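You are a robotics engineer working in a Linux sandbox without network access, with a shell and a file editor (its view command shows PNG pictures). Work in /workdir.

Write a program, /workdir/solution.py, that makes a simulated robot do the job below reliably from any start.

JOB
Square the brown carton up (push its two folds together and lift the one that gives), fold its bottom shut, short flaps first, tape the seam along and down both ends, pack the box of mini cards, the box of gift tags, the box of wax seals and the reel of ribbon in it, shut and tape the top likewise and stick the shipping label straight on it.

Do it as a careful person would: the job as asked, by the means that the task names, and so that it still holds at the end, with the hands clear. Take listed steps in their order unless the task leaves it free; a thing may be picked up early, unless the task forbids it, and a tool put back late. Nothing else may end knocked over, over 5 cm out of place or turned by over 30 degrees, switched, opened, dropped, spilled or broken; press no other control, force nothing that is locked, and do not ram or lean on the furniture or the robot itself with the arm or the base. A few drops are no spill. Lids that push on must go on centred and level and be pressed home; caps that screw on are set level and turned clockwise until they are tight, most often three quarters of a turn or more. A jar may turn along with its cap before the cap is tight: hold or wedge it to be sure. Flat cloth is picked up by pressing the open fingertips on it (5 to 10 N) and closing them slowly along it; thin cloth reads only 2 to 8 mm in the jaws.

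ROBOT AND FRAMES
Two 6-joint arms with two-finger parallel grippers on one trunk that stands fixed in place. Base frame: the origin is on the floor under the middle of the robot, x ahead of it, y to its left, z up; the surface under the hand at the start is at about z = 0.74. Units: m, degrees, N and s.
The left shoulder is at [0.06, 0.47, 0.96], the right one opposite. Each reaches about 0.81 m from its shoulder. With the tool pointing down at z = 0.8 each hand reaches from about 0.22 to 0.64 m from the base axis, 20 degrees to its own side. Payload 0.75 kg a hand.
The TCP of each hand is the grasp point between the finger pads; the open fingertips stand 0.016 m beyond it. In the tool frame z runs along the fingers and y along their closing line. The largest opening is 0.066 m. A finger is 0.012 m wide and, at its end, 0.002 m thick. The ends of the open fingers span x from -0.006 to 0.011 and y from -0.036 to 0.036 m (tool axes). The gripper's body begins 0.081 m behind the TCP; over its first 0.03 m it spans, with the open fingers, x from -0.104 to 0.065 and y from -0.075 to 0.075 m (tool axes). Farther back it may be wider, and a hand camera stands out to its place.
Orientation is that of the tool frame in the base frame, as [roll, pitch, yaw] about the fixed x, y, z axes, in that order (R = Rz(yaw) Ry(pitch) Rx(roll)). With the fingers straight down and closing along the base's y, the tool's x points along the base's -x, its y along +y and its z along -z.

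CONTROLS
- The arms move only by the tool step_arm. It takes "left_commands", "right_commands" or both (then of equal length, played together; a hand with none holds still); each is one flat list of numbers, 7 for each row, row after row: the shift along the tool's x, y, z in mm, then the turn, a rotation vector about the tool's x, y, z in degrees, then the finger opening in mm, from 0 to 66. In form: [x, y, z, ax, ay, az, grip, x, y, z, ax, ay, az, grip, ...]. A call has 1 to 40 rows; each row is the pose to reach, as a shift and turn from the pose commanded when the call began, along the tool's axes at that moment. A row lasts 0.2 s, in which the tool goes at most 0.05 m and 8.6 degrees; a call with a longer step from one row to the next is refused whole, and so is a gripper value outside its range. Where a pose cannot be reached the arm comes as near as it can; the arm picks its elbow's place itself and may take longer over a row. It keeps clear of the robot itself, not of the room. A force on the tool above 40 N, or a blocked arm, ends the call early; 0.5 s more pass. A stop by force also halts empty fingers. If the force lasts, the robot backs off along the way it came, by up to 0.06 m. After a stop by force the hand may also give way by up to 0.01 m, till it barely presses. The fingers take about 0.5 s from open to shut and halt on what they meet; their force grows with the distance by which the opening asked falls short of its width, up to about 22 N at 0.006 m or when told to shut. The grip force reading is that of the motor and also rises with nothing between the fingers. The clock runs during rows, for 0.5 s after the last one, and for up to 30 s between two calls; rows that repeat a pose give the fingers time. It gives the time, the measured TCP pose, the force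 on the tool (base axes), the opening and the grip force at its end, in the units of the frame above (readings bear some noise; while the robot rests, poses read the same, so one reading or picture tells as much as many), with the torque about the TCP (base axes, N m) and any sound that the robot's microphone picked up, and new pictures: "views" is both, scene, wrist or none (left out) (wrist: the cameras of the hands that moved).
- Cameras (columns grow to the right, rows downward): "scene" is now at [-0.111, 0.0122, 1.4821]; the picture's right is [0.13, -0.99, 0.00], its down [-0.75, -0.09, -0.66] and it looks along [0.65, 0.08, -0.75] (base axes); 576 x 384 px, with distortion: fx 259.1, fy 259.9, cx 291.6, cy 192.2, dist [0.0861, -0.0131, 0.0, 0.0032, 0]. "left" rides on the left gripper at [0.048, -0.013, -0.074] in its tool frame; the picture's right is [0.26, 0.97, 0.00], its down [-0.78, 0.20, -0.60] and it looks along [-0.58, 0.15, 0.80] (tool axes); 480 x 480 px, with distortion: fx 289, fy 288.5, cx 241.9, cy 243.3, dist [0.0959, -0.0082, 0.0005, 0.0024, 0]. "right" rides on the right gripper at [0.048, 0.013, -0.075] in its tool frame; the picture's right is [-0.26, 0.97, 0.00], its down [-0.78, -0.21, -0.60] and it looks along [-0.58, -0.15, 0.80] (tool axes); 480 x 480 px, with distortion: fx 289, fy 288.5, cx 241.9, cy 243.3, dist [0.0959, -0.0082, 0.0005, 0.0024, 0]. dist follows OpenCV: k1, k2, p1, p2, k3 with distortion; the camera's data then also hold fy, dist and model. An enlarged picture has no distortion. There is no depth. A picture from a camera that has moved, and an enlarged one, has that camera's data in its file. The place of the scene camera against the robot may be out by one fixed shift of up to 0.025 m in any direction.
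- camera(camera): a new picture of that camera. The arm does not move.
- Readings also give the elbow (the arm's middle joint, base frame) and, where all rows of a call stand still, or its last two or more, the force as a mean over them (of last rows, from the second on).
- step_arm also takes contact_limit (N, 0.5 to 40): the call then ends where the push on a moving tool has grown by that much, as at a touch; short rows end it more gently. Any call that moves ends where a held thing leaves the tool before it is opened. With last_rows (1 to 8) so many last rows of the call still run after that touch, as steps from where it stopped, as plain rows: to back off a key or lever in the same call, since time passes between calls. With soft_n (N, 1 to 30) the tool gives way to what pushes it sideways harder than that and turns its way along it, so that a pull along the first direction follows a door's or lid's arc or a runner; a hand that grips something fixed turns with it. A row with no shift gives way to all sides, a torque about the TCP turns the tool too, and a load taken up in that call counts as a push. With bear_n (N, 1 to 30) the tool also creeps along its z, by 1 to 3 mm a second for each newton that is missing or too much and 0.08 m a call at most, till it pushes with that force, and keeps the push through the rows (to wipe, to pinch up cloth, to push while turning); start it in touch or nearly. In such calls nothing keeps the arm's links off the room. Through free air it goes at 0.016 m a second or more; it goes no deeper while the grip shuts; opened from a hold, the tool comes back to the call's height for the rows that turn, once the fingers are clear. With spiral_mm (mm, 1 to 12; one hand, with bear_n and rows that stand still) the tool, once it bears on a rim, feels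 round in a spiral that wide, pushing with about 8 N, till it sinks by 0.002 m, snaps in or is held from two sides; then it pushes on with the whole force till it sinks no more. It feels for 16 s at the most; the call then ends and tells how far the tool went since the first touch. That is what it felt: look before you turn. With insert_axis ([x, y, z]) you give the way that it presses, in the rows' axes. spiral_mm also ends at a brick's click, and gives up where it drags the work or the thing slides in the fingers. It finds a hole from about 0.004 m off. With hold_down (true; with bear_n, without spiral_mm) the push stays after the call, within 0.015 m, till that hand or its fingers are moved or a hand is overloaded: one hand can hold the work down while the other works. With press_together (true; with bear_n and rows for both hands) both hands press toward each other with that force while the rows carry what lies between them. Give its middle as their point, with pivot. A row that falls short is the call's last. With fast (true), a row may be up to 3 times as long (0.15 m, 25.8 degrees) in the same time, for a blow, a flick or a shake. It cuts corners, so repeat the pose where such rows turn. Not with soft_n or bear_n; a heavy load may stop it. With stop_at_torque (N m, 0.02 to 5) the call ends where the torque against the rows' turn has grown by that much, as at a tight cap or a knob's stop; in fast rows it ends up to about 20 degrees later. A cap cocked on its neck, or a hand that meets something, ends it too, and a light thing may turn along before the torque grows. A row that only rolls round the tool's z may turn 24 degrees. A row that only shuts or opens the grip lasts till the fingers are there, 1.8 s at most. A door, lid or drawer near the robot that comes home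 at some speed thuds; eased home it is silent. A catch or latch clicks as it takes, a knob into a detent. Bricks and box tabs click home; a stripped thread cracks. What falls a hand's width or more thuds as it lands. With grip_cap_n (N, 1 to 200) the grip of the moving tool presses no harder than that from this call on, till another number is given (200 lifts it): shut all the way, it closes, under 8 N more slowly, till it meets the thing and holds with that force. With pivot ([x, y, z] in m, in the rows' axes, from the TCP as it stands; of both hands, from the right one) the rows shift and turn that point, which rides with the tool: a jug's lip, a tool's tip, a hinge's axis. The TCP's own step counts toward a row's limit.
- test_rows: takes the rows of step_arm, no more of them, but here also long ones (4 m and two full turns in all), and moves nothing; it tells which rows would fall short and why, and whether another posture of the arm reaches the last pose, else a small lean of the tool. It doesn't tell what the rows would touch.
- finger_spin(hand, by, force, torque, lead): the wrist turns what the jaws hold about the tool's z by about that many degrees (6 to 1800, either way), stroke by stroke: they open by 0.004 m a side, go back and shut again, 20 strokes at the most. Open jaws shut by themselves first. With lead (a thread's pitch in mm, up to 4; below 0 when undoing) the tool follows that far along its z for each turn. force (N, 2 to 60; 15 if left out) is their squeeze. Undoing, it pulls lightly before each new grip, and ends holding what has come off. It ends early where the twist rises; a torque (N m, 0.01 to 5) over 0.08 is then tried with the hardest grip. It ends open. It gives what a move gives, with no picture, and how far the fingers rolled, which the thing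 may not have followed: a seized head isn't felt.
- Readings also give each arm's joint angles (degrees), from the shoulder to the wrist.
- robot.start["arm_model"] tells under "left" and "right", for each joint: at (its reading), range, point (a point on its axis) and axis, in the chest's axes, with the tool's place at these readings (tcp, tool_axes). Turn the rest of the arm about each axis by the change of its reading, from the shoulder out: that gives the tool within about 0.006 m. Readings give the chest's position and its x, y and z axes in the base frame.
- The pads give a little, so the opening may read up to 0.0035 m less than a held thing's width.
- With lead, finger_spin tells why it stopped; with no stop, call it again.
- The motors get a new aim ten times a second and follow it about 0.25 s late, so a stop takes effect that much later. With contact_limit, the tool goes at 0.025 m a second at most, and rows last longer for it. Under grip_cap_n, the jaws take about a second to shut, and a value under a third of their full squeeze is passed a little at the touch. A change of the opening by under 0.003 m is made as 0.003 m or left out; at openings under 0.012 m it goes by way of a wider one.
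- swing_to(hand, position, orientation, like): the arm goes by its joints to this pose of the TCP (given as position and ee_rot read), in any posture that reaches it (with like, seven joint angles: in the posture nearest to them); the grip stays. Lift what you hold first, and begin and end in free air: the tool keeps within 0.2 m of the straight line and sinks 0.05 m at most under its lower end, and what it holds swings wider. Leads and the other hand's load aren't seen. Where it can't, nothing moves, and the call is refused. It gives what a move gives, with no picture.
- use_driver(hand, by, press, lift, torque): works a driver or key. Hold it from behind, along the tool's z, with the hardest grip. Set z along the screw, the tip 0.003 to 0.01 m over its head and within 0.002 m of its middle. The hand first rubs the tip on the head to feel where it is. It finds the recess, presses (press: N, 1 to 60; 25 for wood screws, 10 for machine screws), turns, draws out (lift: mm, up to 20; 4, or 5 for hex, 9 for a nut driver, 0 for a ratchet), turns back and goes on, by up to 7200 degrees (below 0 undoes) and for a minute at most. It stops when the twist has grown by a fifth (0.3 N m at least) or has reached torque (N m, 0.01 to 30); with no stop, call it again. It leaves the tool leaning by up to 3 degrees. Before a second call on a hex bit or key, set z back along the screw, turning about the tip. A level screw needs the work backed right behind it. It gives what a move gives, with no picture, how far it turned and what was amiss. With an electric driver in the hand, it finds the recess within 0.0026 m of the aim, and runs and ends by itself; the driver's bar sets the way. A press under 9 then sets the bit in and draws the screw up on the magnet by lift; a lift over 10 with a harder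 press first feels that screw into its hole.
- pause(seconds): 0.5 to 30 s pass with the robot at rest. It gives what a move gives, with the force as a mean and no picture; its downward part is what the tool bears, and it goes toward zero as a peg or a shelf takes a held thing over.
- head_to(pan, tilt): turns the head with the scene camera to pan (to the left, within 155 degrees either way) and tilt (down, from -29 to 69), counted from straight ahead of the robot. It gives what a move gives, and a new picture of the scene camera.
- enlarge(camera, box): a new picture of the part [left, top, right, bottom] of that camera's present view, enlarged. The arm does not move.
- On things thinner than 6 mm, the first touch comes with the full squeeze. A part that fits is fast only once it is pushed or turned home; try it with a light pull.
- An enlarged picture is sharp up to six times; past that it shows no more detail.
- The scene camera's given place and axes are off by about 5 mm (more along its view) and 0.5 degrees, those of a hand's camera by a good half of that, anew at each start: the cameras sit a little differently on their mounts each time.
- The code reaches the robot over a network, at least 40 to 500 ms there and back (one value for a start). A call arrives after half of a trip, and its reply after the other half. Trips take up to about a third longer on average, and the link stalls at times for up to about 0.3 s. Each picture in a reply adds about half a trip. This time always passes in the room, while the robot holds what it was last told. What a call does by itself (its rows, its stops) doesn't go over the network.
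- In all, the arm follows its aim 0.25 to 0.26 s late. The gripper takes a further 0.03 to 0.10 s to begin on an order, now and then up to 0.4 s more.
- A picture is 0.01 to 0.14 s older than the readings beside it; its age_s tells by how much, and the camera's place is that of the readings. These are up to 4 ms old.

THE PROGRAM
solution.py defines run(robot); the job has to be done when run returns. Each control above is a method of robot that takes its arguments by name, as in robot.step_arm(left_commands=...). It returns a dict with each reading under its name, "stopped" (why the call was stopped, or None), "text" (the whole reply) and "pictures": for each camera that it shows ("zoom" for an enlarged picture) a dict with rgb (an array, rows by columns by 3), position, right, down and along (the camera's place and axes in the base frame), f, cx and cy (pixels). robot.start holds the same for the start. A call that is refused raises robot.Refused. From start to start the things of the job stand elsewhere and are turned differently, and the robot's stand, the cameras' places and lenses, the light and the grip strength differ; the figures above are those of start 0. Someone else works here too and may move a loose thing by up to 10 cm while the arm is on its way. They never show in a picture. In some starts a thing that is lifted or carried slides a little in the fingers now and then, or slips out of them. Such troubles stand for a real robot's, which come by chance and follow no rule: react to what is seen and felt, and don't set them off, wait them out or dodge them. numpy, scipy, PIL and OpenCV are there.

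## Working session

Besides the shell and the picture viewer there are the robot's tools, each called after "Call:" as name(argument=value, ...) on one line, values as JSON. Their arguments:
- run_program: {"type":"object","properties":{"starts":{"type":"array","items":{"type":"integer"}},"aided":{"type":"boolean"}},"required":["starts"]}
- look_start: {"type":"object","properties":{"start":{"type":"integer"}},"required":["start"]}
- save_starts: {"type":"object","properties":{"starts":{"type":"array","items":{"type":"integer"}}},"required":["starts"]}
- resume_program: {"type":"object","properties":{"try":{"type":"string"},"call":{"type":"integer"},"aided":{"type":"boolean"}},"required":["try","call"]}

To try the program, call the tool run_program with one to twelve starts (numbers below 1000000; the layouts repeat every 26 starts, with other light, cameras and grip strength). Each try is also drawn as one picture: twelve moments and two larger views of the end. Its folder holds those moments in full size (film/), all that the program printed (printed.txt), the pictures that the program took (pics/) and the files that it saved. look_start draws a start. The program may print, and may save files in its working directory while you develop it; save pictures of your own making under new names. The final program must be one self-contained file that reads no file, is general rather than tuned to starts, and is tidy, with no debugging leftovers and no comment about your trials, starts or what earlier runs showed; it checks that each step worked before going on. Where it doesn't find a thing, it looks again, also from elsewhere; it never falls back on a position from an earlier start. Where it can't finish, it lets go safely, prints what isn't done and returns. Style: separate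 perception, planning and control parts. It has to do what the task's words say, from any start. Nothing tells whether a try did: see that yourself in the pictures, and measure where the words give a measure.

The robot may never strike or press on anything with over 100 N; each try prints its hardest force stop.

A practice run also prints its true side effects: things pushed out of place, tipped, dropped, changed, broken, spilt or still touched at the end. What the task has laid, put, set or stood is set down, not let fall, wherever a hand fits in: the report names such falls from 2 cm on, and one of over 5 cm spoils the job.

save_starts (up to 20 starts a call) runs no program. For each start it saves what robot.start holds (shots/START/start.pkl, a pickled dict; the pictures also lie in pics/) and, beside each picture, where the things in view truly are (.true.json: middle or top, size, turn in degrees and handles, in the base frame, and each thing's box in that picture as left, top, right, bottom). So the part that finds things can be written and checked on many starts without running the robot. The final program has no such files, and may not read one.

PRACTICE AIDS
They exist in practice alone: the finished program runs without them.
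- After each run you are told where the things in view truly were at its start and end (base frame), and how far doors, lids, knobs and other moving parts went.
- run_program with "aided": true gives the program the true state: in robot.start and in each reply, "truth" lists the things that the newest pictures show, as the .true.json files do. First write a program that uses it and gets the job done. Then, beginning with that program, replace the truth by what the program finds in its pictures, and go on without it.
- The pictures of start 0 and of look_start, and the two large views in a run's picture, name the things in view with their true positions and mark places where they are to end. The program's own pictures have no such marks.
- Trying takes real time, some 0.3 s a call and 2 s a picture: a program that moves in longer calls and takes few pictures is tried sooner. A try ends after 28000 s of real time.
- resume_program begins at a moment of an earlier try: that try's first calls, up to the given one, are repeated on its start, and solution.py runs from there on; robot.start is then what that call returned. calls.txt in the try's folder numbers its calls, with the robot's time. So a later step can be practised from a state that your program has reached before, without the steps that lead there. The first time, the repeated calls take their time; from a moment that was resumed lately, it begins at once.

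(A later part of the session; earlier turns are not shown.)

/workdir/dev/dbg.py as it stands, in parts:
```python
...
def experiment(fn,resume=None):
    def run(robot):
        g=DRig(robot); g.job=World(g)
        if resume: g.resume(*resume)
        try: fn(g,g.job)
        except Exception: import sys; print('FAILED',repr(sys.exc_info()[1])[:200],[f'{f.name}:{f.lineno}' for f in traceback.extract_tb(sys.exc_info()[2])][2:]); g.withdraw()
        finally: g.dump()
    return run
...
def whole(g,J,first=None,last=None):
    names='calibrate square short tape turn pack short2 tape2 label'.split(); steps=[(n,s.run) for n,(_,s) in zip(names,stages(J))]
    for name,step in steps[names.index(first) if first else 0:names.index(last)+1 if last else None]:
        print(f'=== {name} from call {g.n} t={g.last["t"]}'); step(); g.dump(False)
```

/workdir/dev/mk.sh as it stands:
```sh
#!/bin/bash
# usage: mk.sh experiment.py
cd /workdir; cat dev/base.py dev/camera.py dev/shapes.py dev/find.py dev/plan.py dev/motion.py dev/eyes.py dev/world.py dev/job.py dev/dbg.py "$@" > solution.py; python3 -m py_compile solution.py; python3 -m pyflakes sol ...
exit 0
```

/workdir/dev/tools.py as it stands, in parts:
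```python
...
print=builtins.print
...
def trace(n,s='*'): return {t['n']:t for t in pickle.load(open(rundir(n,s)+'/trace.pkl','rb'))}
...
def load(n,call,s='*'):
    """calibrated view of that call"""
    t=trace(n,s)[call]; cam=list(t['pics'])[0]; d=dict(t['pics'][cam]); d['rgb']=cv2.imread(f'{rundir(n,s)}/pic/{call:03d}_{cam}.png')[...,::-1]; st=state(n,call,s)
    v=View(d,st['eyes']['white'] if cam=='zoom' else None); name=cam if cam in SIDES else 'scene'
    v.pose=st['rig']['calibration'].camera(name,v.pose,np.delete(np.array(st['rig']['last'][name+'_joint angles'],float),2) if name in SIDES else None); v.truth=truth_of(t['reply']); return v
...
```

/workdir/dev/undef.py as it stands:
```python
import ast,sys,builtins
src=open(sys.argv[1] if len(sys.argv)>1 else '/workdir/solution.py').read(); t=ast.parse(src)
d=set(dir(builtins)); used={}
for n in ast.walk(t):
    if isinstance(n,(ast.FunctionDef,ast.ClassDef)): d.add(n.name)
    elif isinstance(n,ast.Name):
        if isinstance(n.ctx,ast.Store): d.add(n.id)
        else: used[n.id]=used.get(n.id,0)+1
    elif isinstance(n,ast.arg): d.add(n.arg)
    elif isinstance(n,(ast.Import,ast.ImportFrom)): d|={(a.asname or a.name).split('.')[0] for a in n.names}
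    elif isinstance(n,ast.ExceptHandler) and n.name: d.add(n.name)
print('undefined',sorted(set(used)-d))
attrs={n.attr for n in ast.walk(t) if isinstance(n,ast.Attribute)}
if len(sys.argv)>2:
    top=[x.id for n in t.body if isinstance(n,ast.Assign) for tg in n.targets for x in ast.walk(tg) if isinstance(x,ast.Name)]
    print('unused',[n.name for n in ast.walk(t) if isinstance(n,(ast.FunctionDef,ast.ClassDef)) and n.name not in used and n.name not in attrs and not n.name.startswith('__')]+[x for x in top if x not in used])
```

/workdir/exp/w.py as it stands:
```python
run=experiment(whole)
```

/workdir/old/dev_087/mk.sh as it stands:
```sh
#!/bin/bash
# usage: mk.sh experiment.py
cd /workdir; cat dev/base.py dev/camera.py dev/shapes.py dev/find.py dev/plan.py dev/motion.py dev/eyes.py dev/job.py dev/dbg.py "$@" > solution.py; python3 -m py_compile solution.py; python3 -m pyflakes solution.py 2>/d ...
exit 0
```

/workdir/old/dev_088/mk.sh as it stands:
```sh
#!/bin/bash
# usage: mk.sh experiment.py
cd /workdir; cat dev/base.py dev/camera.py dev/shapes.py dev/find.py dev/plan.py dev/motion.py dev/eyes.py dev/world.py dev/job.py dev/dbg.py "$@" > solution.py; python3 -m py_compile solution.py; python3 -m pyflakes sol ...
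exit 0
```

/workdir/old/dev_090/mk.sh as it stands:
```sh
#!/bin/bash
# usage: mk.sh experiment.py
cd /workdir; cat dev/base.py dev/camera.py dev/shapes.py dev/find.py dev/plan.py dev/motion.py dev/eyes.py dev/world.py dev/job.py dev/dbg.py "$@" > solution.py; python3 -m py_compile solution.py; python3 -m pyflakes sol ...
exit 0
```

```bash
cd /workdir && dev/mk.sh exp/w.py && python3 dev/undef.py && cat dev/motion.py dev/eyes.py dev/world.py
```

```text
undefined []
class Arm:
    """Turns the pose that is wanted of one arm into the pose to command, allowing for its sag and friction."""

    def __init__(self, side, pose, sent, joints):
        self.side, self.goal, self.sent, self.joints = side, pose, sent, joints
        self.trim, self.drag = Pose(np.zeros(3)), np.zeros(2)

    def aim(self, goal, zero):
        q = solve(self.side, Pose(goal.p + self.trim.p, self.trim.R @ goal.R), self.joints)
        self.drag = np.clip(self.drag + (q - self.joints)[1:3] / 0.2, -1, 1)
        self.joints = q
        elbow, wrist, tool = chain(self.side, q)
        moment = 8.1 * elbow + 11.9 * wrist + 0.81 * tool.R[:, 2] - 20 * SHOULDER[self.side]
        load = moment @ heading(SIGN[self.side] * q[0])
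        lead = vec(0.55 + 0.07 * abs(load), 0.45) * self.drag - vec(0.085 * load, 0.05)
        return chain(self.side, q - zero + vec(0, *lead, 0, 0, 0))[2]


class Rig:
    """The robot, commanded and read in true poses of the base frame."""

    def __init__(self, robot):
        self.robot, self.last, self.calibration = robot, robot.start, Calibration()
        self.arm, self.heard = {}, ''
        self.grip = {s: 1000 * self.width(s) for s in SIDES}
        for s in SIDES:
            self.restart(s)

    def restart(self, side):
        self.arm[side] = Arm(side, self.pose(side), self.reading(side), self.joints(side) + self.calibration.zero[side])

    def reading(self, side):
        return Pose(self.last[side + '_position'], Rotation.from_euler('xyz', self.last[side + '_ee_rot'], degrees=True).as_matrix())

    def pose(self, side):
        return self.calibration.correction(side, self.joints(side)) @ self.reading(side)

    def tip(self, side):
        return self.pose(side) @ TIP

    def goal(self, side):
        return self.arm[side].goal

    def joints(self, side):
        return np.delete(np.array(self.last[side + '_joint angles'], float), 2)

    def force(self, side):
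        return np.array(self.last[side + '_force'], float)

    def width(self, side):
        return self.last[side + '_grip_width']

    def holds(self, side):
        return self.grip[side] == 0 and self.width(side) > 0.001

    def call(self, name, **args):
        try:
            reply = getattr(self.robot, name)(**args)
        except self.robot.Refused as refusal:
            raise Refusal('the robot refused a move (%s)' % refusal)
        if 'left_position' in reply:
            self.last = reply
        self.heard += ' '.join(line for line in reply['text'].split('\n') if 'heard' in line)
        return reply

    def swing(self, side, pose, *then):
        """A move by the joints, through free air, into a posture that also suits the poses to follow."""
        joints = np.clip(posture(side, (pose,) + then)[1], LIMITS[:, 0] + 8, LIMITS[:, 1] - 8)
        pose = chain(side, joints)[2]
        arm = Arm(side, pose, None, joints)
        arm.drag = np.sign(arm.joints - self.arm[side].joints)[1:3]
        arm.sent = arm.aim(pose, self.calibration.zero[side])
        reply = self.call('swing_to', hand=side, position=arm.sent.p.tolist(), like=np.insert(arm.joints, 2, 0.0).tolist(),
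                          orientation=Rotation.from_matrix(arm.sent.R).as_euler('xyz', degrees=True).tolist())
        self.arm[side] = arm
        self.check(reply, [side])

    def check(self, reply, sides):
        if reply['stopped'] or 'out of reach' in reply['text']:
            for s in sides:
                trim = self.arm[s].trim
                self.restart(s)
                self.arm[s].trim = trim
            why = reply['stopped'] or 'out of reach'
            raise (Slipped if 'left the tool' in why else Stopped)('an arm was stopped: ' + why.split(';')[0])

    def play(self, tracks, **options):
        """Sends rows: tracks maps a side to a list of (pose, opening), one for each row."""
        rows, sent = [], {s: self.arm[s].sent for s in tracks}
        for s in tracks:
            self.arm[s].joints[3] = self.joints(s)[3]
        for step in zip(*tracks.values()):
            aims = {s: self.arm[s].aim(pose, self.calibration.zero[s]) for s, (pose, _) in zip(tracks, step)}
            parts = 1 + int(max(max(norm(aims[s].p - sent[s].p) / 0.047, norm(rotvec(aims[s].R @ sent[s].R.T)) / 8.2) for s in aims))
            rows += [{s: (sent[s].toward(aims[s], k / parts), *row) for s, row in zip(tracks, step)} for k in range(1, parts + 1)]
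            sent = aims
        for i in range(0, len(rows), 40):
            args = {}
            for s in tracks:
                back, numbers = self.arm[s].sent.inv(), []
                for pose, _, grip in (row[s] for row in rows[i:i + 40]):
                    numbers += [*(1000 * (back @ pose).p), *rotvec((back @ pose).R), np.clip(grip, 0, 66)]
                args[s + '_commands'] = [round(float(v), 3) for v in numbers]
            reply = self.call('step_arm', **args, **options)
            for s, row in rows[i:i + 40][-1].items():
                self.arm[s].sent, self.arm[s].goal, self.grip[s] = row
            self.check(reply, tracks)

    def go(self, ways, speed=0.18, spin=38.0, grip=None, rest=0, **options):
        """Moves hands through way points, which are reached together: ways maps a side to a pose or a list of poses."""
        ways = {s: w if isinstance(w, list) else [w] for s, w in ways.items()}
        legs = max(len(w) for w in ways.values())
        ways = {s: [self.goal(s)] + w + [w[-1]] * (legs - len(w)) for s, w in ways.items()}
        stops = []
        for i in range(legs):
            rows = np.ceil(max(max(norm(w[i + 1].p - w[i].p) / speed, norm(rotvec(w[i].R.T @ w[i + 1].R)) / spin, 1e-3) / 0.2
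                               for w in ways.values()))
            stops += [(i, k / rows) for k in np.arange(1, rows + 1)]
        stops += stops[-1:] * rest
        self.play({s: [(w[i].toward(w[i + 1], t), self.grip[s] if grip is None else grip) for i, t in stops]
                   for s, w in ways.items()}, **options)

    def settle(self, *sides, within=0.002):
        """In free air: takes what the hands still lack of their goals into the trim, and makes it up."""
        for _ in range(3):
            off = [s for s in sides if norm(self.tip(s) - self.goal(s) @ TIP) > within]
            for s in off:
                arm, now = self.arm[s], self.pose(s)
                arm.trim = Pose(arm.trim.p + 0.85 * (arm.goal.p - now.p), arm.goal.R @ now.R.T @ arm.trim.R)
            if off:
                self.go({s: self.goal(s) for s in off})

    def jaws(self, side, opening, **options):
        goal = self.goal(side)
        for _ in range(3):
            with contextlib.suppress(Slipped):
                return self.go({side: goal}, grip=opening, rest=1, **options)

    def is_parked(self, side):
        return norm(self.goal(side).p - parked(side).p) < 0.01

    def park(self, *sides):
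        for s in sides or SIDES:
            if not self.is_parked(s):
                self.swing(s, parked(s))

    def withdraw(self):
        """Sets down what the hands hold, and takes them up and out of the way."""
        for s in SIDES:
            if self.holds(s):
                with contextlib.suppress(Trouble):
                    self.go({s: self.goal(s).shifted((TABLE + 0.01 - self.tip(s)[2]) * Z)}, speed=0.025, contact_limit=14)
                with contextlib.suppress(Trouble):
                    self.jaws(s, 1000 * self.width(s) + 12)
        for s in SIDES[::-1]:
            clear = backed(self.goal(s), 0.03)
            with contextlib.suppress(Trouble):
                if clear.p[2] < 1.0:
                    self.go({s: [clear, raised(s, clear, 1.04)]}, speed=0.1)
            with contextlib.suppress(Trouble):
                self.park(s)


class Eyes:
    """Takes pictures and puts the calibration on them."""

    def __init__(self, rig):
        self.rig, self.white, self.frame = rig, None, None

    def placed(self, name, view):
        view.pose = self.rig.calibration.camera(name, view.pose, self.rig.joints(name) if name in SIDES else None)
        return view

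    def scene(self):
        view = View(self.rig.call('head_to', pan=0, tilt=48)['pictures']['scene'])
        self.white, self.frame = view.white, view
        return self.placed('scene', view)

    def close_up(self, point, radius):
        """An enlarged view from the scene camera of what lies within radius of a point."""
        (u, v), half = self.frame.project(point), max(radius * self.frame.scale(point), 32)
        height, width = self.frame.light.shape
        box = [int(max(u - 1.5 * half, 0)), int(max(v - half, 0)), int(min(u + 1.5 * half, width)), int(min(v + half, height))]
        return self.placed('scene', View(self.rig.call('enlarge', camera='scene', box=box)['pictures']['zoom'], self.white))

    def hand(self, side):
        return self.placed(side, View(self.rig.call('camera', camera=side)['pictures'][side]))


class World:
    """What is known of the things on the table, and the looks that keep it up to date."""

    def __init__(self, rig):
        self.rig, self.eyes = rig, Eyes(rig)
        self.goods, self.tools, self.bare = dict.fromkeys(GOODS), [], None
        self.front, self.corner = None, 0.0
        self.rim, self.upright, self.flaps = None, False, np.zeros(4)

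    def see_flat(self):
        """The flat carton's place, and the view that shows it."""
        self.rig.park()
        place = find_flat(self.eyes.scene())
        if place is None:
            raise Trouble('the flat carton is not to be seen')
        view = self.eyes.close_up(vec(*place[:2], TABLE), 0.2)
        return fit_flat(view, place)[0], view

    def fit_carton(self, build, starts, spread, favour=0.0):
        """The numbers of the carton that build makes, fitted from the best of the starts; another than the first has to be better by favour.

        With the hands out of the way, a carton that is not where it should be is looked for round about."""
        free = all(map(self.rig.is_parked, SIDES))
        starts, fits = np.array(starts, float), []
        for again in range(1 + free):
            if again:
                starts[:, :3] = search_faces(self.eyes.scene(), lambda x: build(x).faces(), starts[0])[:3]
            view = self.eyes.close_up(build(starts[0]).pose.p + 0.015 * Z, 0.18)
            fits += [fit_faces([view], lambda x: build(x).faces(), start, spread) for start in starts]
            x, share = max(fits, key=lambda fit: fit[1] + favour * (fit is fits[0]))
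            note(self, 'lying' if len(x) == 4 else 'standing', x, share, [round(float(f[1]), 2) for f in fits] * (1 < len(fits) < 5))  #D
            if share > 0.56:
                return x
        if share < (0.5 if free or len(x) == 4 else 0.3):
            raise Trouble('the carton is not as it should be')
        return x

    def see_lying(self, *corners):
        """Finds the front wall and the corner's angle of the lying carton, whose corner is near one of those given."""
        starts = [(*self.front.p[:2], yaw_of(self.front), corner) for corner in corners or (self.corner, *range(3, 110, 12))]
        x = self.fit_carton(lambda x: lying_carton(*x), starts, (0.015, 0.015, 5, 12))
        self.front, self.corner = level(x[0], x[1], TABLE, x[2]), x[3]

    def expect_standing(self, place, upright):
        self.upright, self.flaps = upright, np.zeros(4)
        self.rim = rim_of(place, upright)

    def see_standing(self, *guesses, spread=10, favour=0.0):
        """Finds the rim, the corner and the upper flaps of the standing carton, whose flaps are near one of the guesses."""
        starts = [(*self.rim.p[:2], yaw_of(self.rim), 90, *flaps) for flaps in guesses or [self.flaps]]
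        x = self.fit_carton(lambda x: standing_carton(self.upright, *x), starts, (0.015, 0.015, 6, 5) + (spread,) * 4, favour)
        self.rim, self.corner, self.flaps = rim_of(x, self.upright), x[3], x[4:]

    def see_which_way_up(self):
        """Finds the carton, with its bottom shut and its top open, standing as it is thought to or else the other way up."""
        place, first = (*self.rim.p[:2], yaw_of(self.rim)), self.upright
        for upright in (first, not first):
            with contextlib.suppress(Trouble):
                self.expect_standing(place, upright)
                return self.see_standing(np.zeros(4) if upright else SHUT, spread=4)
        self.expect_standing(place, first)
        raise Trouble('the carton does not stand')

    def see_from_hand(self, side, pose):
        self.rig.swing(side, pose)
        self.rig.call('pause', seconds=0.5)
        view = self.eyes.hand(side)
        self.rig.park(side)
        return view

    def see_gun(self):
        _, gun = find_gun(self.eyes.scene())
        score, gun = find_gun(self.eyes.close_up(gun.p, 0.2), gun.p)
        print('gun', round(float(score), 2), f3(gun.p[:2]), round(yaw_of(gun), 1))  #D
        if score < 0.4:
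            raise Trouble('the tape gun is not to be seen')
        return gun

    def see_grip(self):
        """The hand's pose on the gun that it holds, and its angle to the handle."""
        hand = self.rig.pose('right')
        score, grip = fit_held_gun(self.eyes.close_up(hand.p - 0.09 * Z, 0.17), hand)
        print(f'#{self.rig.n} grip', round(score, 2), grip)  #D
        return grip_on_gun(*grip), grip[0]

    def see_tape(self):
        """How far the end of the tape runs down the far wall."""
        length = tape_leg(self.see_from_hand('right', far_wall_view(self.rim)), self.rim)
        print(f'#{self.rig.n} leg', mm(length))  #D
        return length

    def see_label(self):
        _, label = find_label(self.eyes.scene())
        score, label = find_label(self.eyes.close_up(label.p, 0.12), label.p)
        print('label', round(float(score), 2), f3(label.p[:2]), round(yaw_of(label), 1))  #D
        if score < 0.45:
            raise Trouble('the label is not to be seen on its feeder')
        return label

    def see_goods(self):
        """Finds the goods that are not packed yet, and the bare table between them."""
        self.bare = bare_table(self.eyes.scene())
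        found = dict.fromkeys(self.goods, (0, None))
        for y in (0.17, -0.2):
            missing = [name for name in found if found[name][0] < 0.7]
            view = self.eyes.close_up(vec(0.45, y, TABLE), 0.28) if missing else None
            found.update({name: max(found[name], find_good(view, name), key=lambda f: f[0]) for name in missing})
        for side, spot in (('left', vec(0.54, 0.08, TABLE)), ('right', vec(0.54, -0.06, TABLE)), ('left', vec(0.35, 0.2, TABLE))):
            missing = [name for name in found if found[name][0] < 0.55]
            view = self.see_from_hand(side, over_view(side, spot)) if missing else None
            found.update({name: max(found[name], find_good(view, name, near=spot), key=lambda f: f[0]) for name in missing})
        print(f'#{self.rig.n} goods', [(round(float(score), 2), f3(top.p[:2]), round(yaw_of(top))) for score, top in found.values()])  #D
        for name, (score, top) in found.items():
            if score < 0.45:
                raise Trouble('the %s is not to be seen' % name)
            self.goods[name] = top

    def obstacles(self, name):
        return [DECK] + self.tools + [good_block(other, top) for other, top in self.goods.items() if other != name]
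```

```bash
cd /workdir && timeout 560 python3 dev/tidy_test.py 2>&1 | tail -40
```

```text
0 72s carry-tags-l2 carry-cards-l2 drag-ribbon-l drag-ribbon-l slide[0.42, -0.09, -68.0] | l2 l2 l20 l32
1 32s carry-cards-l2 carry-ribbon-l8 drag-seals-l slide[0.38, -0.11, -88.0] | l2 l2 l2 l2
2 13s carry-cards-l2 drag-tags-l slide[0.38, -0.03, -98.0] | l2 l2 l2 l2
3 36s carry-tags-l2 carry-ribbon-l8 drag-cards-r slide[0.42, -0.11, -78.0] | drag-cards-r r8 l2 l-10 l2
4 28s carry-seals-l2 carry-cards-l2 drag-tags-l | l2 l-4 l2 l32
5 22s carry-tags-l2 carry-cards-l2 drag-seals-l slide[0.42, -0.03, -88.0] | l2 l2 l32 l8
6 26s carry-tags-l2 carry-seals-l2 carry-ribbon-l8 slide[0.41, 0.03, 138.0] slide[0.45, 0.03, -179.25] slide[0.42, 0.02, -125.81] slide[0.42, 0.02, -108.0] | l2 l2 l2 l2
7 14s carry-tags-l2 carry-ribbon-l2 slide[0.42, -0.01, -108.0] | l2 l2 l2 l2
8 17s carry-tags-l2 carry-cards-l2 | l2 l2 l2 l20
9 10s carry-cards-l2 slide[0.42, -0.06, -88.0] | l2 l2 l2 l32
10 4s slide[0.38, -0.06, -88.0] | l2 l2 l2 l8
11 22s carry-ribbon-l2 carry-cards-l2 slide[0.41, -0.12, -75.12] | l2 l14 l2 l2
12 5s slide[0.38, -0.11, -88.0] | l2 l2 l-10 l14
13 19s carry-ribbon-l2 carry-tags-l2 | l2 l2 l8 l2
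14 11s carry-cards-l2 | l2 l2 l2 l32
15 4s slide[0.42, -0.01, -68.0] | l2 l2 l2 l20
16 12s carry-cards-l2 slide[0.42, -0.06, -88.0] | l2 l2 l2 l2
17 20s carry-cards-l2 carry-tags-l2 slide[0.42, -0.06, -88.0] | l2 l2 l8 l2
18 18s carry-tags-l2 carry-cards-l2 | l2 l2 l2 l14
19 16s drag-cards-l slide[0.42, -0.09, -78.0] | l2 l2 l20 l2
20 10s carry-cards-l2 slide[0.38, -0.06, -88.0] | l2 l2 l2 l8
21 34s carry-tags-l2 carry-ribbon-l2 carry-seals-l8 slide[0.42, -0.09, -78.0] | l14 l2 l2 l2
22 7s carry-seals-l2 slide[0.38, -0.01, -98.0] | l2 l2 l2 l2
23 18s carry-cards-l2 carry-seals-l2 slide[0.41, -0.0, -59.75] slide[0.38, -0.01, -78.0] | l2 l2 l2 l2
24 25s carry-tags-l2 carry-cards-l2 slide[0.42, -0.11, -78.0] | l2 l2 l8 l32
25 13s carry-cards-l2 | l2 l8 l2 l32
```

```bash
cd /workdir && cat > exp/t5.py <<'EOF'
def main(g,J):
    whole(g,J,first='turn')
run=experiment(main,('090_start46',265))
EOF
dev/mk.sh exp/t5.py
```

```text
(no output)
```

Call:
resume_program(try="090_start46", call=265, aided=true)

```text
start 46: the program ran to its end; ended at 1112 s after 346 calls; force stops 1, the hardest at 40 N; side effects: none; picture: runs/095_start46/film.png
truly, at the start (base frame, m): box of mini cards middle [0.401, 0.218, 0.757], turned -89.0 degrees; brown carton inside top [0.347, -0.015, 0.813], turned -103.0 degrees; box of gift tags middle [0.34, 0.316, 0.754], turned 3.0 degrees; box of wax seals middle [0.491, 0.308, 0.755], turned -117.0 degrees; reel of ribbon middle [0.549, 0.165, 0.754], turned -145.0 degrees; shipping label middle [0.712, -0.267, 0.815], turned -77.0 degrees; brown carton back wall middle [0.358, -0.162, 0.75], turned to 178.0 degrees (shut 90.0, open 0.0); brown carton left wall middle [0.397, 0.004, 0.747], turned to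 2.0 degrees (shut 90.0, open 0.0); brown carton back bottom flap middle [0.275, -0.142, 0.75], turned to 0.0 degrees (shut 90.0, open 0.0); brown carton front bottom flap middle [0.307, -0.006, 0.741], turned to 0.0 degrees (shut 90.0, open 0.0); brown carton left bottom flap middle [0.318, 0.023, 0.747], turned to 0.0 degrees (shut 90.0, open 0.0); pack of tissue paper middle [0.535, 0.45, 0.748], turned 2.0 degrees; brown carton back top flap middle [0.441, -0.181, 0.75], turned to 0.0 degrees (shut 90.0, open 0.0); brown carton front top flap middle [0.474, -0.045, 0.741], turned to 0.0 degrees (shut 90.0, open 0.0); brown carton left top flap middle [0.477, -0.015, 0.747], turned to 0.0 degrees (shut 90.0, open 0.0); blue tape gun middle [0.475, -0.349, 0.769], turned 27.0 degrees
truly, at the end (base frame, m): brown carton middle [0.419, 0.009, 0.791], turned -47.0 degrees; reel of ribbon middle [0.352, -0.069, 0.791], turned 110.0 degrees; shipping label middle [0.337, -0.068, 0.843], turned 44.0 degrees; blue tape gun middle [0.423, -0.387, 0.769], turned 31.0 degrees; brown carton back top flap middle [0.346, -0.07, 0.841], turned to 90.0 degrees (shut 90.0, open 0.0)
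truly, parts that move: brown carton back wall turns from 90 (shut) to 0 (open) degrees: 178 at the start, 92.7 to 178 on the way, 92.8 at the end; brown carton left wall turns from 90 (shut) to 0 (open) degrees: 2 at the start, 2 to 87.3 on the way, 87.2 at the end; brown carton back bottom flap turns from 90 (shut) to 0 (open) degrees: 0 at the start, 0 to 90.4 on the way, 90 at the end; brown carton front bottom flap turns from 90 (shut) to 0 (open) degrees: 0 at the start, 0 to 90.2 on the way, 90 at the end; brown carton left bottom flap turns from 90 (shut) to 0 (open) degrees: 0 at the start, 0 to 90.2 on the way, 89.7 at the end; brown carton back top flap turns from 90 (shut) to 0 (open) degrees: 0 at the start, -110.4 to 90.4 on the way, 90 at the end; brown carton front top flap turns from 90 (shut) to 0 (open) degrees: 0 at the start, -107.7 to 90.4 on the way, 90.3 at the end; brown carton left top flap turns from 90 (shut) to 0 (open) degrees: 0 at the start, -67.1 to 160.7 on the way, 90.1 at the end
```

```bash
cd /workdir && cut -c1-260 runs/095_start46/log.txt
```

```text
=== turn from call 265 t=483.1
#266 standing [0.3572, -0.0406] [-47.4, 93.0, 90.1, 92.0, 89.7, 92.0] 0.67  TRUE 0.3555 -0.0397 -47.0 87.3 fb=90.2 rb=90.4
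#275 carried centre [376.4, -6.9, 871.6] yaw -84.9 roll -178.9 dip -0.1 tips [-104.1, -1.7, -17.3] [104.6, -0.0, -20.9]
#277 down centre [375.4, -6.2, 861.0] yaw -84.3 roll 180.0 dip 0.0 tips [-104.7, -2.8, -17.4] [104.2, 0.7, -21.4]
#282 standing [0.3716, -0.0065] [-86.5, 93.3, 90.2, 92.0, 89.7, 92.1] 0.67  TRUE 0.3695 -0.0053 -86.0 87.3 lb=90.2 rb=90.2
#291 carried centre [381.0, -6.2, 809.6] yaw -86.0 roll -1.8 dip -1.6 tips [-103.3, 1.3, 26.2] [103.2, -0.3, 31.1]
#293 down centre [380.0, -5.3, 791.0] yaw -86.0 roll 0.0 dip -0.0 tips [-102.2, 0.7, 26.1] [104.2, 0.4, 31.7]
#298 standing [0.374, -0.0054] [-85.7, 87.0, -0.3, -0.3, 1.8, 0.9] 0.63  TRUE n o   t r u t h
#299 standing [0.3737, -0.0054] [-85.7, 87.0, -0.5, -0.4, 2.5, 1.0] 0.64  TRUE n o   t r u t h
#308 carried centre [353.3, -3.4, 802.5] yaw -47.8 roll -0.5 dip 2.0 tips [-102.9, 2.2, 21.1] [105.2, 1.7, 22.5]
#310 down centre [352.3, -3.4, 793.0] yaw -47.8 roll -0.0 dip 0.8 tips [-103.6, 2.6, 20.5] [104.5, 1.4, 21.8]
#315 standing [0.3368, 0.0266] [-47.8, 87.4, -0.3, 1.6, 2.0, 0.4] 0.73  TRUE 0.3353 0.0276 -47.8 87.3
#324 carried centre [354.3, -2.4, 804.0] yaw -47.8 roll -0.0 dip 0.8 tips [-103.9, -1.3, 20.0] [104.7, 2.5, 24.5]
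#326 down centre [355.3, -3.4, 794.0] yaw -47.8 roll -0.1 dip 1.6 tips [-104.1, -1.3, 20.2] [105.0, 1.4, 24.0]
#331 standing [0.3525, 0.0005] [-49.4, 87.7, 0.0, 2.0, 1.5, 0.3] 0.69  TRUE n o   t r u t h
#342 standing [0.3489, 0.0044] [-50.8, 88.8, -0.5, -30.4, -1.2, -32.3] 0.71 [0.71, 0.57] TRUE n o   t r u t h
#343 standing [0.3488, 0.0044] [-50.9, 88.8, -0.5, -29.3, -1.2, -32.2] 0.69  TRUE n o   t r u t h
#353 standing [0.3465, 0.0004] [-52.8, 88.0, -54.8, -28.3, -56.0, -32.4] 0.66 [0.66, 0.53] TRUE n o   t r u t h
=== pack from call 353 t=641.7
#354 standing [0.3466, 0.0002] [-52.9, 87.9, -54.8, -27.7, -56.0, -32.4] 0.67  TRUE n o   t r u t h
#356 goods [(0.92, [0.2959, 0.4379], -91), (0.93, [0.3446, 0.3186], 3), (0.82, [0.4972, 0.3092], 62), (0.85, [0.5546, 0.1646], 0)]
#360 hand box of mini cards left (0, 2, 0) 0.93 [-2.8, -3.4, 0.0] 0.0
   width 0.0541
#374 standing [0.3466, 0.0002] [-52.9, 87.7, -55.2, -27.6, -56.0, -32.5] 0.68  TRUE n o   t r u t h
#376 goods [(0.91, [0.3446, 0.3186], 3), (0.82, [0.4972, 0.3092], 62), (0.86, [0.5546, 0.1646], 0)]
#382 hand box of gift tags left (0, 2, 0) 0.87 [-2.1, -3.4, 0.0] 0.0
   width 0.0442
#398 standing [0.3449, 0.0029] [-52.8, 87.6, -55.5, -27.3, -55.9, -32.6] 0.72  TRUE n o   t r u t h
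#400 goods [(0.81, [0.4973, 0.3093], 62), (0.86, [0.5546, 0.1646], 0)]
#406 hand box of wax seals left (0, 2, 0) 0.85 [-3.4, -4.1, 0.0] 0.0
   width 0.0479
#420 standing [0.345, 0.0027] [-52.7, 87.6, -55.6, -27.2, -58.1, -32.7] 0.72  TRUE n o   t r u t h
#422 goods [(0.86, [0.5546, 0.1646], 0)]
#428 hand reel of ribbon left (330, 8, 0) 0.9 [-4.1, -1.4, 0.0] 0.0
   width 0.0524
#445 standing [0.3451, 0.0026] [-52.7, 87.5, -55.5, -27.0, -58.3, -32.8] 0.72  TRUE n o   t r u t h
 in rim: cards [-30.6, -3.2, 23.0] yaw -89 tilt 6; tags [40.0, -2.9, 20.0] yaw 90 tilt 0; seals [-6.3, 33.6, 52.0] yaw 90 tilt 6; ribbon [-3.2, -31.6, 52.0] yaw -25 tilt 6;
=== short2 from call 445 t=790.5
#446 standing [0.3451, 0.0026] [-52.7, 87.5, -55.5, -26.9, -58.3, -32.8] 0.72  TRUE n o   t r u t h
#456 standing [0.3434, 0.0042] [-51.9, 88.4, -54.3, 43.6, -57.0, 44.6] 0.77 [0.77, 0.48] TRUE n o   t r u t h
#462 pliers l tip=[0.277, 0.071, 0.8059] err=[-0.3, 1.9, 1.9] rerr=[0.3, 0.1, -0.2] w=0.0466 gf=0.6 q=[60, 31, 92, 5, 58, -85]
#469 standing [0.3382, 0.008] [-53.4, 87.9, -54.5, 43.6, -57.4, 89.4] 0.72 [0.72, 0.72] TRUE n o   t r u t h
#474 pliers r tip=[0.4015, -0.0584, 0.81] err=[-1.1, 0.3, 6.0] rerr=[0.4, -0.3, -0.0] w=0.0459 gf=0.7 q=[50, 43, 70, -1, 64, 16]
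  #476 step_arm stopped=stopped in row 2 (right hand): the held thing left the tool; the commanded pose is now the []
#482 standing [0.3396, 0.0097] [-54.1, 86.9, -54.2, 89.7, -57.2, 89.4] 0.75 [0.75, 0.63] TRUE 0.3398 0.0115 -53.1 87.3 bt=-55.5 lt=90.1
=== tape2 from call 482 t=850.5
#483 standing [0.3394, 0.0097] [-54.1, 86.8, -54.0, 89.0, -57.2, 89.4] 0.74  TRUE 0.3398 0.0115 -53.1 87.3 bt=-55.5 lt=90.1
#492 carried centre [366.7, -43.6, 802.1] yaw -46.2 roll 3.2 dip 2.5 tips [-103.5, -2.0, 21.4] [105.6, -1.7, 24.3]
#494 down centre [368.7, -43.8, 794.1] yaw -46.2 roll -0.0 dip 1.6 tips [-103.3, -2.2, 20.2] [105.6, -2.5, 23.3]
#499 standing [0.3651, -0.0421] [-48.0, 87.2, -53.6, 89.5, -55.3, 89.6] 0.74  TRUE n o   t r u t h
#507 standing [0.3673, -0.0392] [-46.9, 87.7, 87.5, 92.0, 84.9, 92.0] 0.56  TRUE 0.367 -0.0381 -47.0 87.3 bb=90.0 bt=90.3 fb=90.0 ft=88.4 lt=90.0 rt=91.3
#513 standing [0.3675, -0.0384] [-47.2, 88.6, 89.8, 92.0, 90.3, 92.0] 0.7  TRUE 0.367 -0.0381 -47.0 87.3 bb=90.0 bt=90.4 fb=90.0 ft=89.9 lt=90.3 rb=89.7 rt=91.3
gun 0.93 [0.462, -0.3601] 28.5
#525 grip 0.64 [31.366 -0.093 -0.002]
#527 grip 0.67 [41.2887 -0.0924 -0.0041]
#529 grip 0.57 [40.4103 -0.0961 -0.0042]
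#535 in 8 kin roller [-97.2, -1.6, -45.1] w 0.0224 F [8.0, -17.0, -9.0] carton [367.0, -38.1] -47.0 bb=90.0 bt=90.4 fb=90.0 ft=89.9 TRUE roller [-113.0, 3.8, -47.5] beta -0.0 side -0.0 turn -0.7
#541 top kin roller [-59.8, 2.5, 9.4] w 0.0218 F [-9.0, 16.0, 8.0] carton [367.0, -38.1] -47.0 bb=90.0 bt=90.4 fb=90.0 ft=90.3 TRUE roller [-56.0, 6.9, 9.3] beta 4.0 side 1.0 turn -1.8
#550 down kin roller [103.4, 0.5, -25.7] w 0.0224 F [7.0, 1.0, 1.0] carton [367.0, -38.1] -47.0 bb=90.1 bt=90.3 fb=90.0 ft=90.4 TRUE roller [117.3, 9.2, -51.6] beta 63.3 side 1.0 turn -0.4
  #551 step_arm stopped=None ['heard: snap, rip']
  #552 step_arm stopped=None ['heard: snap']
#554 grip 0.54 [28.8459 -0.1009 -0.0027]
#563 standing [0.368, -0.039] [-46.8, 87.9, 90.1, 92.0, 90.0, 92.0] 0.76 [0.76, 0.52] TRUE n o   t r u t h
#567 leg 88.0
=== label from call 567 t=1019.6
#568 standing [0.3678, -0.0388] [-47.0, 88.1, 90.1, 92.0, 90.0, 92.0] 0.76  TRUE n o   t r u t h
label 0.53 [0.7138, -0.2715] 13.0
  #572 step_arm stopped=stopped in row 4 (right hand): the force on the tool passed its limit at 40 N (the reading []
#572 TROUBLE an arm was stopped: stopped in row 4 (right hand): the force on the tool passed its limit at 40 N (the readings are from after the stop) ['stick:1963', 'fetch:1930', 'go:1178']
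#575 standing [0.368, -0.039] [-46.9, 87.9, 90.0, 92.0, 90.0, 92.0] 0.76  TRUE n o   t r u t h
label 0.54 [0.7144, -0.2715] 13.0
#590 hover label in top [-11.5, -37.1, 52.0] yaw 0.0 tilt 35 [0.87, 0.925]
#609 standing [0.3705, -0.0437] [-46.4, 87.9, 90.0, 92.0, 90.0, 92.0] 0.73  TRUE n o   t r u t h
stuck 0.88727415 [-5.6, -42.7, 3.0] 0.0
#611 end label: no truth
wall 1056 s, sim 1110.3 calls 611
```

View /workdir/runs/095_start46/film.png

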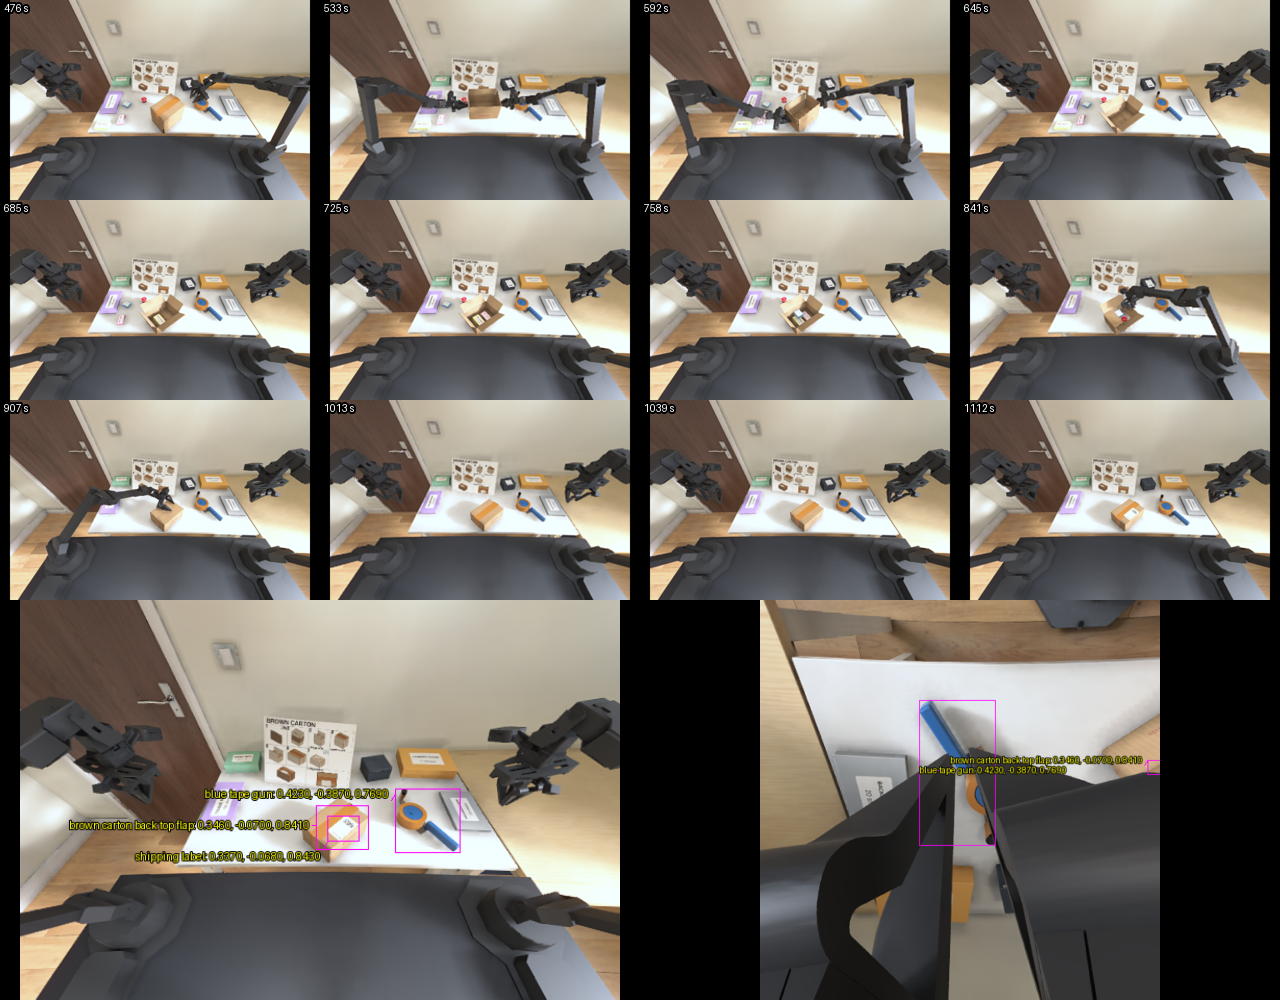

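```bash
cd /workdir && cat dev/tools.py | head -50 && python3 - <<'EOF'
import pickle, numpy as np
np.set_printoptions(precision=3,suppress=True,linewidth=200)
T=pickle.load(open('runs/095_start46/trace.pkl','rb'))
for t in T:
    if t['n'] in list(range(309,316))+list(range(553,581)):
        r=t['reply']
        tr={x['name']:x for x in (r.get('truth') or [])}
        g=tr.get('blue tape gun')
        if 'left_position' in r:
            print(t['n'],t['name'],r['t'],'L',r['left_position'],r['left_force'],'R',r['right_position'],r['right_ee_rot'],r['right_force'],r['right_joint angles'], g and (g['centre'],g['yaw']))
        else: print(t['n'],t['name'],g and (g['centre'],g['yaw']))
EOF
```

```text
import sys,json,pickle,glob
exec(''.join(open('/workdir/dev/'+f+'.py').read() for f in ('base','camera','shapes','find','plan','motion','eyes','world','job','dbg')))
print=builtins.print
def load_png(path):
    d=json.load(open(path[:-4]+'.json')); d['rgb']=cv2.imread(path)[...,::-1]; return View(d)
def rundir(n,s='*'): return sorted(glob.glob(f'/workdir/runs/{n:03d}_start{s}'))[0]
def trace(n,s='*'): return {t['n']:t for t in pickle.load(open(rundir(n,s)+'/trace.pkl','rb'))}
def state(n,call,s='*'): return unpack(pickle.load(open(rundir(n,s)+'/state.pkl','rb'))[call])
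def load(n,call,s='*'):
    """calibrated view of that call"""
    t=trace(n,s)[call]; cam=list(t['pics'])[0]; d=dict(t['pics'][cam]); d['rgb']=cv2.imread(f'{rundir(n,s)}/pic/{call:03d}_{cam}.png')[...,::-1]; st=state(n,call,s)
    v=View(d,st['eyes']['white'] if cam=='zoom' else None); name=cam if cam in SIDES else 'scene'
    v.pose=st['rig']['calibration'].camera(name,v.pose,np.delete(np.array(st['rig']['last'][name+'_joint angles'],float),2) if name in SIDES else None); v.truth=truth_of(t['reply']); return v
def rectify(v,O,ex,ey,xr,yr,res=0.0004,grid=0.01):
    xs=np.arange(xr[0],xr[1],res); ys=np.arange(yr[1],yr[0],-res)
    P=O+xs[None,:,None]*ex+ys[:,None,None]*ey
    uv=v.project(P).astype(np.float32)
    im=cv2.remap(np.ascontiguousarray(v.rgb),uv[...,0],uv[...,1],cv2.INTER_CUBIC)
    if grid:
        for gx in np.arange(np.ceil(xr[0]/grid),xr[1]/grid):
            for gy in np.arange(np.ceil(yr[0]/grid),yr[1]/grid):
                u,w=int(round((gx*grid-xr[0])/res)),int(round((yr[1]-gy*grid)/res))
                big=gx%5==0 and gy%5==0
                cv2.circle(im,(u,w),2 if big else 0,(255,0,0) if big else (0,255,0),-1)
                if big: cv2.putText(im,f'{int(gx)},{int(gy)}',(u+2,w-2),0,0.35,(255,0,0))
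    return im
def out(im,name='m'): cv2.imwrite(f'/workdir/out/{name}.png',np.ascontiguousarray(im[...,::-1]))
def draw(v,faces,im=None,col=(0,255,0),reach=0.004,k=1):
    im=np.ascontiguousarray(v.rgb).copy() if im is None else im
    if k!=1 and im.shape==v.rgb.shape: im=cv2.resize(im,None,fx=k,fy=k,interpolation=cv2.INTER_CUBIC)
    use,n,px,w,sc=match_edges(v,faces,reach); P=v.project(rim(faces)[0][use])
    for a,b,ww in zip(P,px,w):
        cv2.circle(im,tuple(np.round((a+.5)*k*4-2).astype(int)),5,col if ww>0.2 else (255,0,0),-1,cv2.LINE_AA,2)
    return im
def dots(v,pts,im=None,col=(0,255,0)):
    im=np.ascontiguousarray(v.rgb).copy() if im is None else im
    for a in v.project(np.reshape(pts,(-1,3))): cv2.circle(im,tuple(np.round(a*4).clip(-1e5,1e5).astype(int)),5,col,-1,cv2.LINE_AA,2)
    return im
def sheet(ims,cols,name='m',size=None):
    size=size or ims[0].shape[1::-1]; ims=[cv2.resize(i,size,interpolation=cv2.INTER_AREA) for i in ims]; ims+=[0*ims[0]]*(-len(ims)%cols)
    out(np.vstack([np.hstack(ims[i:i+cols]) for i in range(0,len(ims),cols)]),name)
def layout(s):
    T={}
    for f in glob.glob(f'/workdir/shots/{s}/pics/*.true.json'): T.update({x['name']:x for x in json.load(open(f))['things']})
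    return T
309 step_arm 566.9 L [0.2965, 0.0914, 0.8208] [-8.8, 9.7, 9.0] R [0.4221, -0.0925, 0.8257] [157.6, 53.7, -114.9] [-5.0, -12.6, 5.6] [29.7, 37.2, 0.0, 102.1, -94.9, -48.1, 66.4] None
310 enlarge None
311 step_arm 568.6 L [0.2837, 0.1104, 0.8235] [7.2, -7.0, -9.4] R [0.4279, -0.1031, 0.8256] [157.3, 54.0, -113.2] [-12.5, -6.4, 5.5] [27.7, 38.0, 0.0, 100.7, -97.9, -51.0, 66.7] None
312 step_arm 570.3 L [0.2707, 0.1245, 0.9505] [0.3, 0.4, -7.6] R [0.4444, -0.1213, 0.9429] [156.8, 54.0, -113.4] [-1.6, 0.2, -8.3] [24.5, 25.0, 0.0, 96.4, -111.6, -58.2, 86.7] None
313 swing_to 573.8 L [0.2455, 0.4182, 1.1001] [1.1, -1.3, -7.1] R [0.4452, -0.1221, 0.9449] [157.1, 54.1, -113.1] [1.0, 2.6, -7.6] [24.4, 24.8, 0.0, 96.2, -111.7, -58.4, 86.8] ([0.464, -0.36, 0.769], 28.0)
314 swing_to 577.7 L [0.2451, 0.4182, 1.1012] [1.8, -1.0, -4.4] R [0.2512, -0.4203, 1.0955] [-179.7, -0.4, -166.7] [9.5, 4.0, 7.1] [14.9, -29.8, 0.0, 111.2, -0.3, 99.2, 1.5] ([0.464, -0.36, 0.769], 28.0)
315 enlarge ([0.464, -0.36, 0.769], 28.0)
553 step_arm 992.7 L [0.4175, 0.0054, 0.866] [0.0, 1.4, 18.5] R [0.425, -0.3201, 1.1498] [176.6, 28.5, -128.0] [17.3, 4.0, 6.3] [12.1, -5.7, 0.0, 84.1, 20.8, 81.8, -40.2] ([0.411, -0.303, 1.052], 168.0)
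554 enlarge ([0.411, -0.303, 1.052], 167.0)
555 step_arm 995.9 L [0.4175, 0.0054, 0.866] [-0.6, 0.3, 18.0] R [0.558, -0.3301, 1.0111] [175.3, 43.6, -155.4] [0.5, -0.7, 2.6] [10.1, 8.1, 0.0, 100.1, 27.5, 33.1, -34.4] ([0.576, -0.296, 0.918], 38.0)
556 step_arm 996.8 L [0.4175, 0.0054, 0.866] [0.1, 0.2, 18.7] R [0.5592, -0.3297, 1.0036] [177.8, 43.8, -154.3] [2.6, -1.8, 2.3] [11.0, 8.3, 0.0, 101.2, 24.8, 30.5, -32.6] ([0.579, -0.299, 0.91], 30.0)
557 step_arm 1003.5 L [0.4175, 0.0054, 0.8659] [0.4, 0.6, 17.5] R [0.3849, -0.4225, 0.7905] [179.1, 13.2, -153.4] [-10.9, -3.3, 4.3] [4.9, 13.2, 0.0, 134.5, 15.8, 21.2, -36.1] ([0.453, -0.366, 0.779], 28.0)
558 step_arm 1005.6 L [0.4175, 0.0054, 0.8659] [0.2, 0.6, 17.8] R [0.3852, -0.4225, 0.7901] [179.2, 13.2, -153.3] [2.6, -0.1, -0.4] [4.9, 13.3, 0.0, 134.5, 15.7, 21.0, -36.0] ([0.454, -0.373, 0.769], 31.0)
559 step_arm 1007.5 L [0.4175, 0.0053, 0.8659] [-0.7, 0.0, 18.4] R [0.3885, -0.4217, 0.9107] [179.5, 13.2, -153.7] [0.6, -0.8, -9.3] [5.3, -4.6, 0.0, 126.6, 7.1, 46.2, -25.5] ([0.454, -0.373, 0.769], 31.0)
560 swing_to 1009.3 L [0.4175, 0.0053, 0.8659] [0.5, 0.2, 18.0] R [0.2511, -0.4207, 1.0954] [179.9, -0.4, -166.4] [2.1, -1.4, -8.1] [14.4, -29.8, 0.0, 111.2, 0.1, 99.1, 0.7] ([0.454, -0.373, 0.769], 31.0)
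561 step_arm 1011.0 L [0.4259, 0.0215, 0.9499] [-0.3, -1.1, -6.5] R [0.2508, -0.4201, 1.0967] [-179.9, -0.4, -166.7] [2.7, 0.0, -4.7] [14.7, -29.9, 0.0, 110.9, -0.1, 99.4, 1.4] ([0.454, -0.373, 0.769], 31.0)
562 swing_to 1013.3 L [0.2445, 0.4171, 1.0996] [8.5, -3.4, 4.5] R [0.2509, -0.4201, 1.0972] [-179.9, -0.3, -166.7] [2.5, 0.6, -2.9] [14.7, -29.9, 0.0, 110.8, -0.1, 99.4, 1.4] ([0.454, -0.373, 0.769], 31.0)
563 enlarge ([0.454, -0.373, 0.769], 31.0)
564 swing_to 1016.0 L [0.244, 0.4175, 1.0996] [8.0, -2.4, 3.8] R [0.4422, -0.2229, 0.8328] [177.7, 31.5, -79.6] [-13.3, -5.3, 4.1] [19.7, 29.7, 0.0, 99.2, 39.3, 55.2, -105.6] ([0.454, -0.373, 0.769], 31.0)
565 pause 1017.1 L [0.2438, 0.4176, 1.0995] [7.1, -2.9, 3.6] R [0.4425, -0.2221, 0.8326] [177.8, 31.5, -79.6] [-11.3, -5.6, 4.6] [19.7, 29.7, 0.0, 99.1, 39.4, 55.2, -105.6] ([0.454, -0.373, 0.769], 31.0)
566 camera ([0.454, -0.373, 0.769], 31.0)
567 swing_to 1019.6 L [0.2436, 0.4177, 1.0994] [6.2, -2.4, 2.8] R [0.2505, -0.419, 1.0958] [-179.9, -0.4, -166.2] [9.3, 3.7, 5.5] [15.1, -29.8, 0.0, 111.1, -0.1, 99.2, 1.2] ([0.454, -0.373, 0.769], 31.0)
568 enlarge ([0.454, -0.373, 0.769], 31.0)
569 head_to 1021.3 L [0.2434, 0.4178, 1.0989] [6.7, -1.7, 2.4] R [0.25, -0.4194, 1.0955] [-179.8, -0.5, -166.2] [9.1, 2.6, 4.9] [15.0, -29.9, 0.0, 111.2, -0.2, 99.3, 1.2] ([0.454, -0.373, 0.769], 31.0)
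570 enlarge ([0.454, -0.373, 0.769], 31.0)
571 swing_to 1029.3 L [0.2429, 0.4181, 1.0992] [4.5, -1.5, 0.7] R [0.58, -0.3063, 0.9309] [113.2, -1.1, 102.3] [2.8, -0.7, 6.1] [19.9, 18.9, 0.0, 116.9, 16.7, -23.3, 78.5] ([0.454, -0.373, 0.769], 31.0)
572 step_arm 1031.1 L [0.2428, 0.4181, 1.0993] [1.5, 1.0, 1.0] R [0.6169, -0.2944, 0.8355] [112.5, -1.2, 102.6] [11.9, 4.2, -1.9] [19.5, 37.9, 0.0, 107.8, 10.8, -33.6, 84.7] ([0.458, -0.372, 0.769], 31.0)
573 step_arm 1034.3 L [0.2427, 0.4181, 1.0991] [0.6, 0.3, 0.0] R [0.5882, -0.3016, 1.0387] [112.8, -1.0, 102.6] [1.8, 2.8, -5.6] [20.0, 8.3, 0.0, 107.9, 64.0, -7.2, 30.0] ([0.454, -0.373, 0.769], 31.0)
574 swing_to 1037.2 L [0.2426, 0.4181, 1.099] [0.9, 0.0, 0.5] R [0.2507, -0.419, 1.0955] [179.9, -0.3, -166.9] [9.5, 4.3, 6.3] [14.9, -29.9, 0.0, 111.2, 0.1, 99.1, 1.7] ([0.454, -0.373, 0.769], 31.0)
575 enlarge ([0.454, -0.373, 0.769], 31.0)
576 head_to 1038.7 L [0.2426, 0.4181, 1.099] [0.0, -0.3, 1.4] R [0.2501, -0.4199, 1.0955] [179.9, -0.4, -166.9] [9.6, 4.4, 5.2] [14.7, -30.0, 0.0, 111.3, 0.1, 99.2, 1.6] ([0.454, -0.373, 0.769], 31.0)
577 enlarge ([0.454, -0.373, 0.769], 31.0)
578 swing_to 1046.7 L [0.2425, 0.4181, 1.0989] [-0.2, 1.7, -0.4] R [0.5807, -0.306, 0.9306] [113.3, -0.9, 102.4] [2.9, -0.2, 6.2] [19.8, 19.0, 0.0, 116.7, 16.6, -23.1, 78.4] ([0.454, -0.373, 0.769], 31.0)
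579 step_arm 1048.1 L [0.2425, 0.4181, 1.0989] [-0.4, 0.0, 0.0] R [0.6217, -0.2936, 0.8365] [111.9, -1.2, 102.7] [-12.8, -3.6, 16.1] [19.4, 38.5, 0.0, 106.8, 10.4, -33.8, 84.9] ([0.463, -0.371, 0.769], 31.0)
580 step_arm 1049.0 L [0.2425, 0.4181, 1.0988] [0.7, 0.3, 1.0] R [0.623, -0.2935, 0.8378] [111.1, -1.3, 102.8] [-15.5, -1.4, 22.0] [19.3, 38.7, 0.0, 106.7, 9.9, -34.6, 85.4] ([0.465, -0.371, 0.769], 31.0)
```

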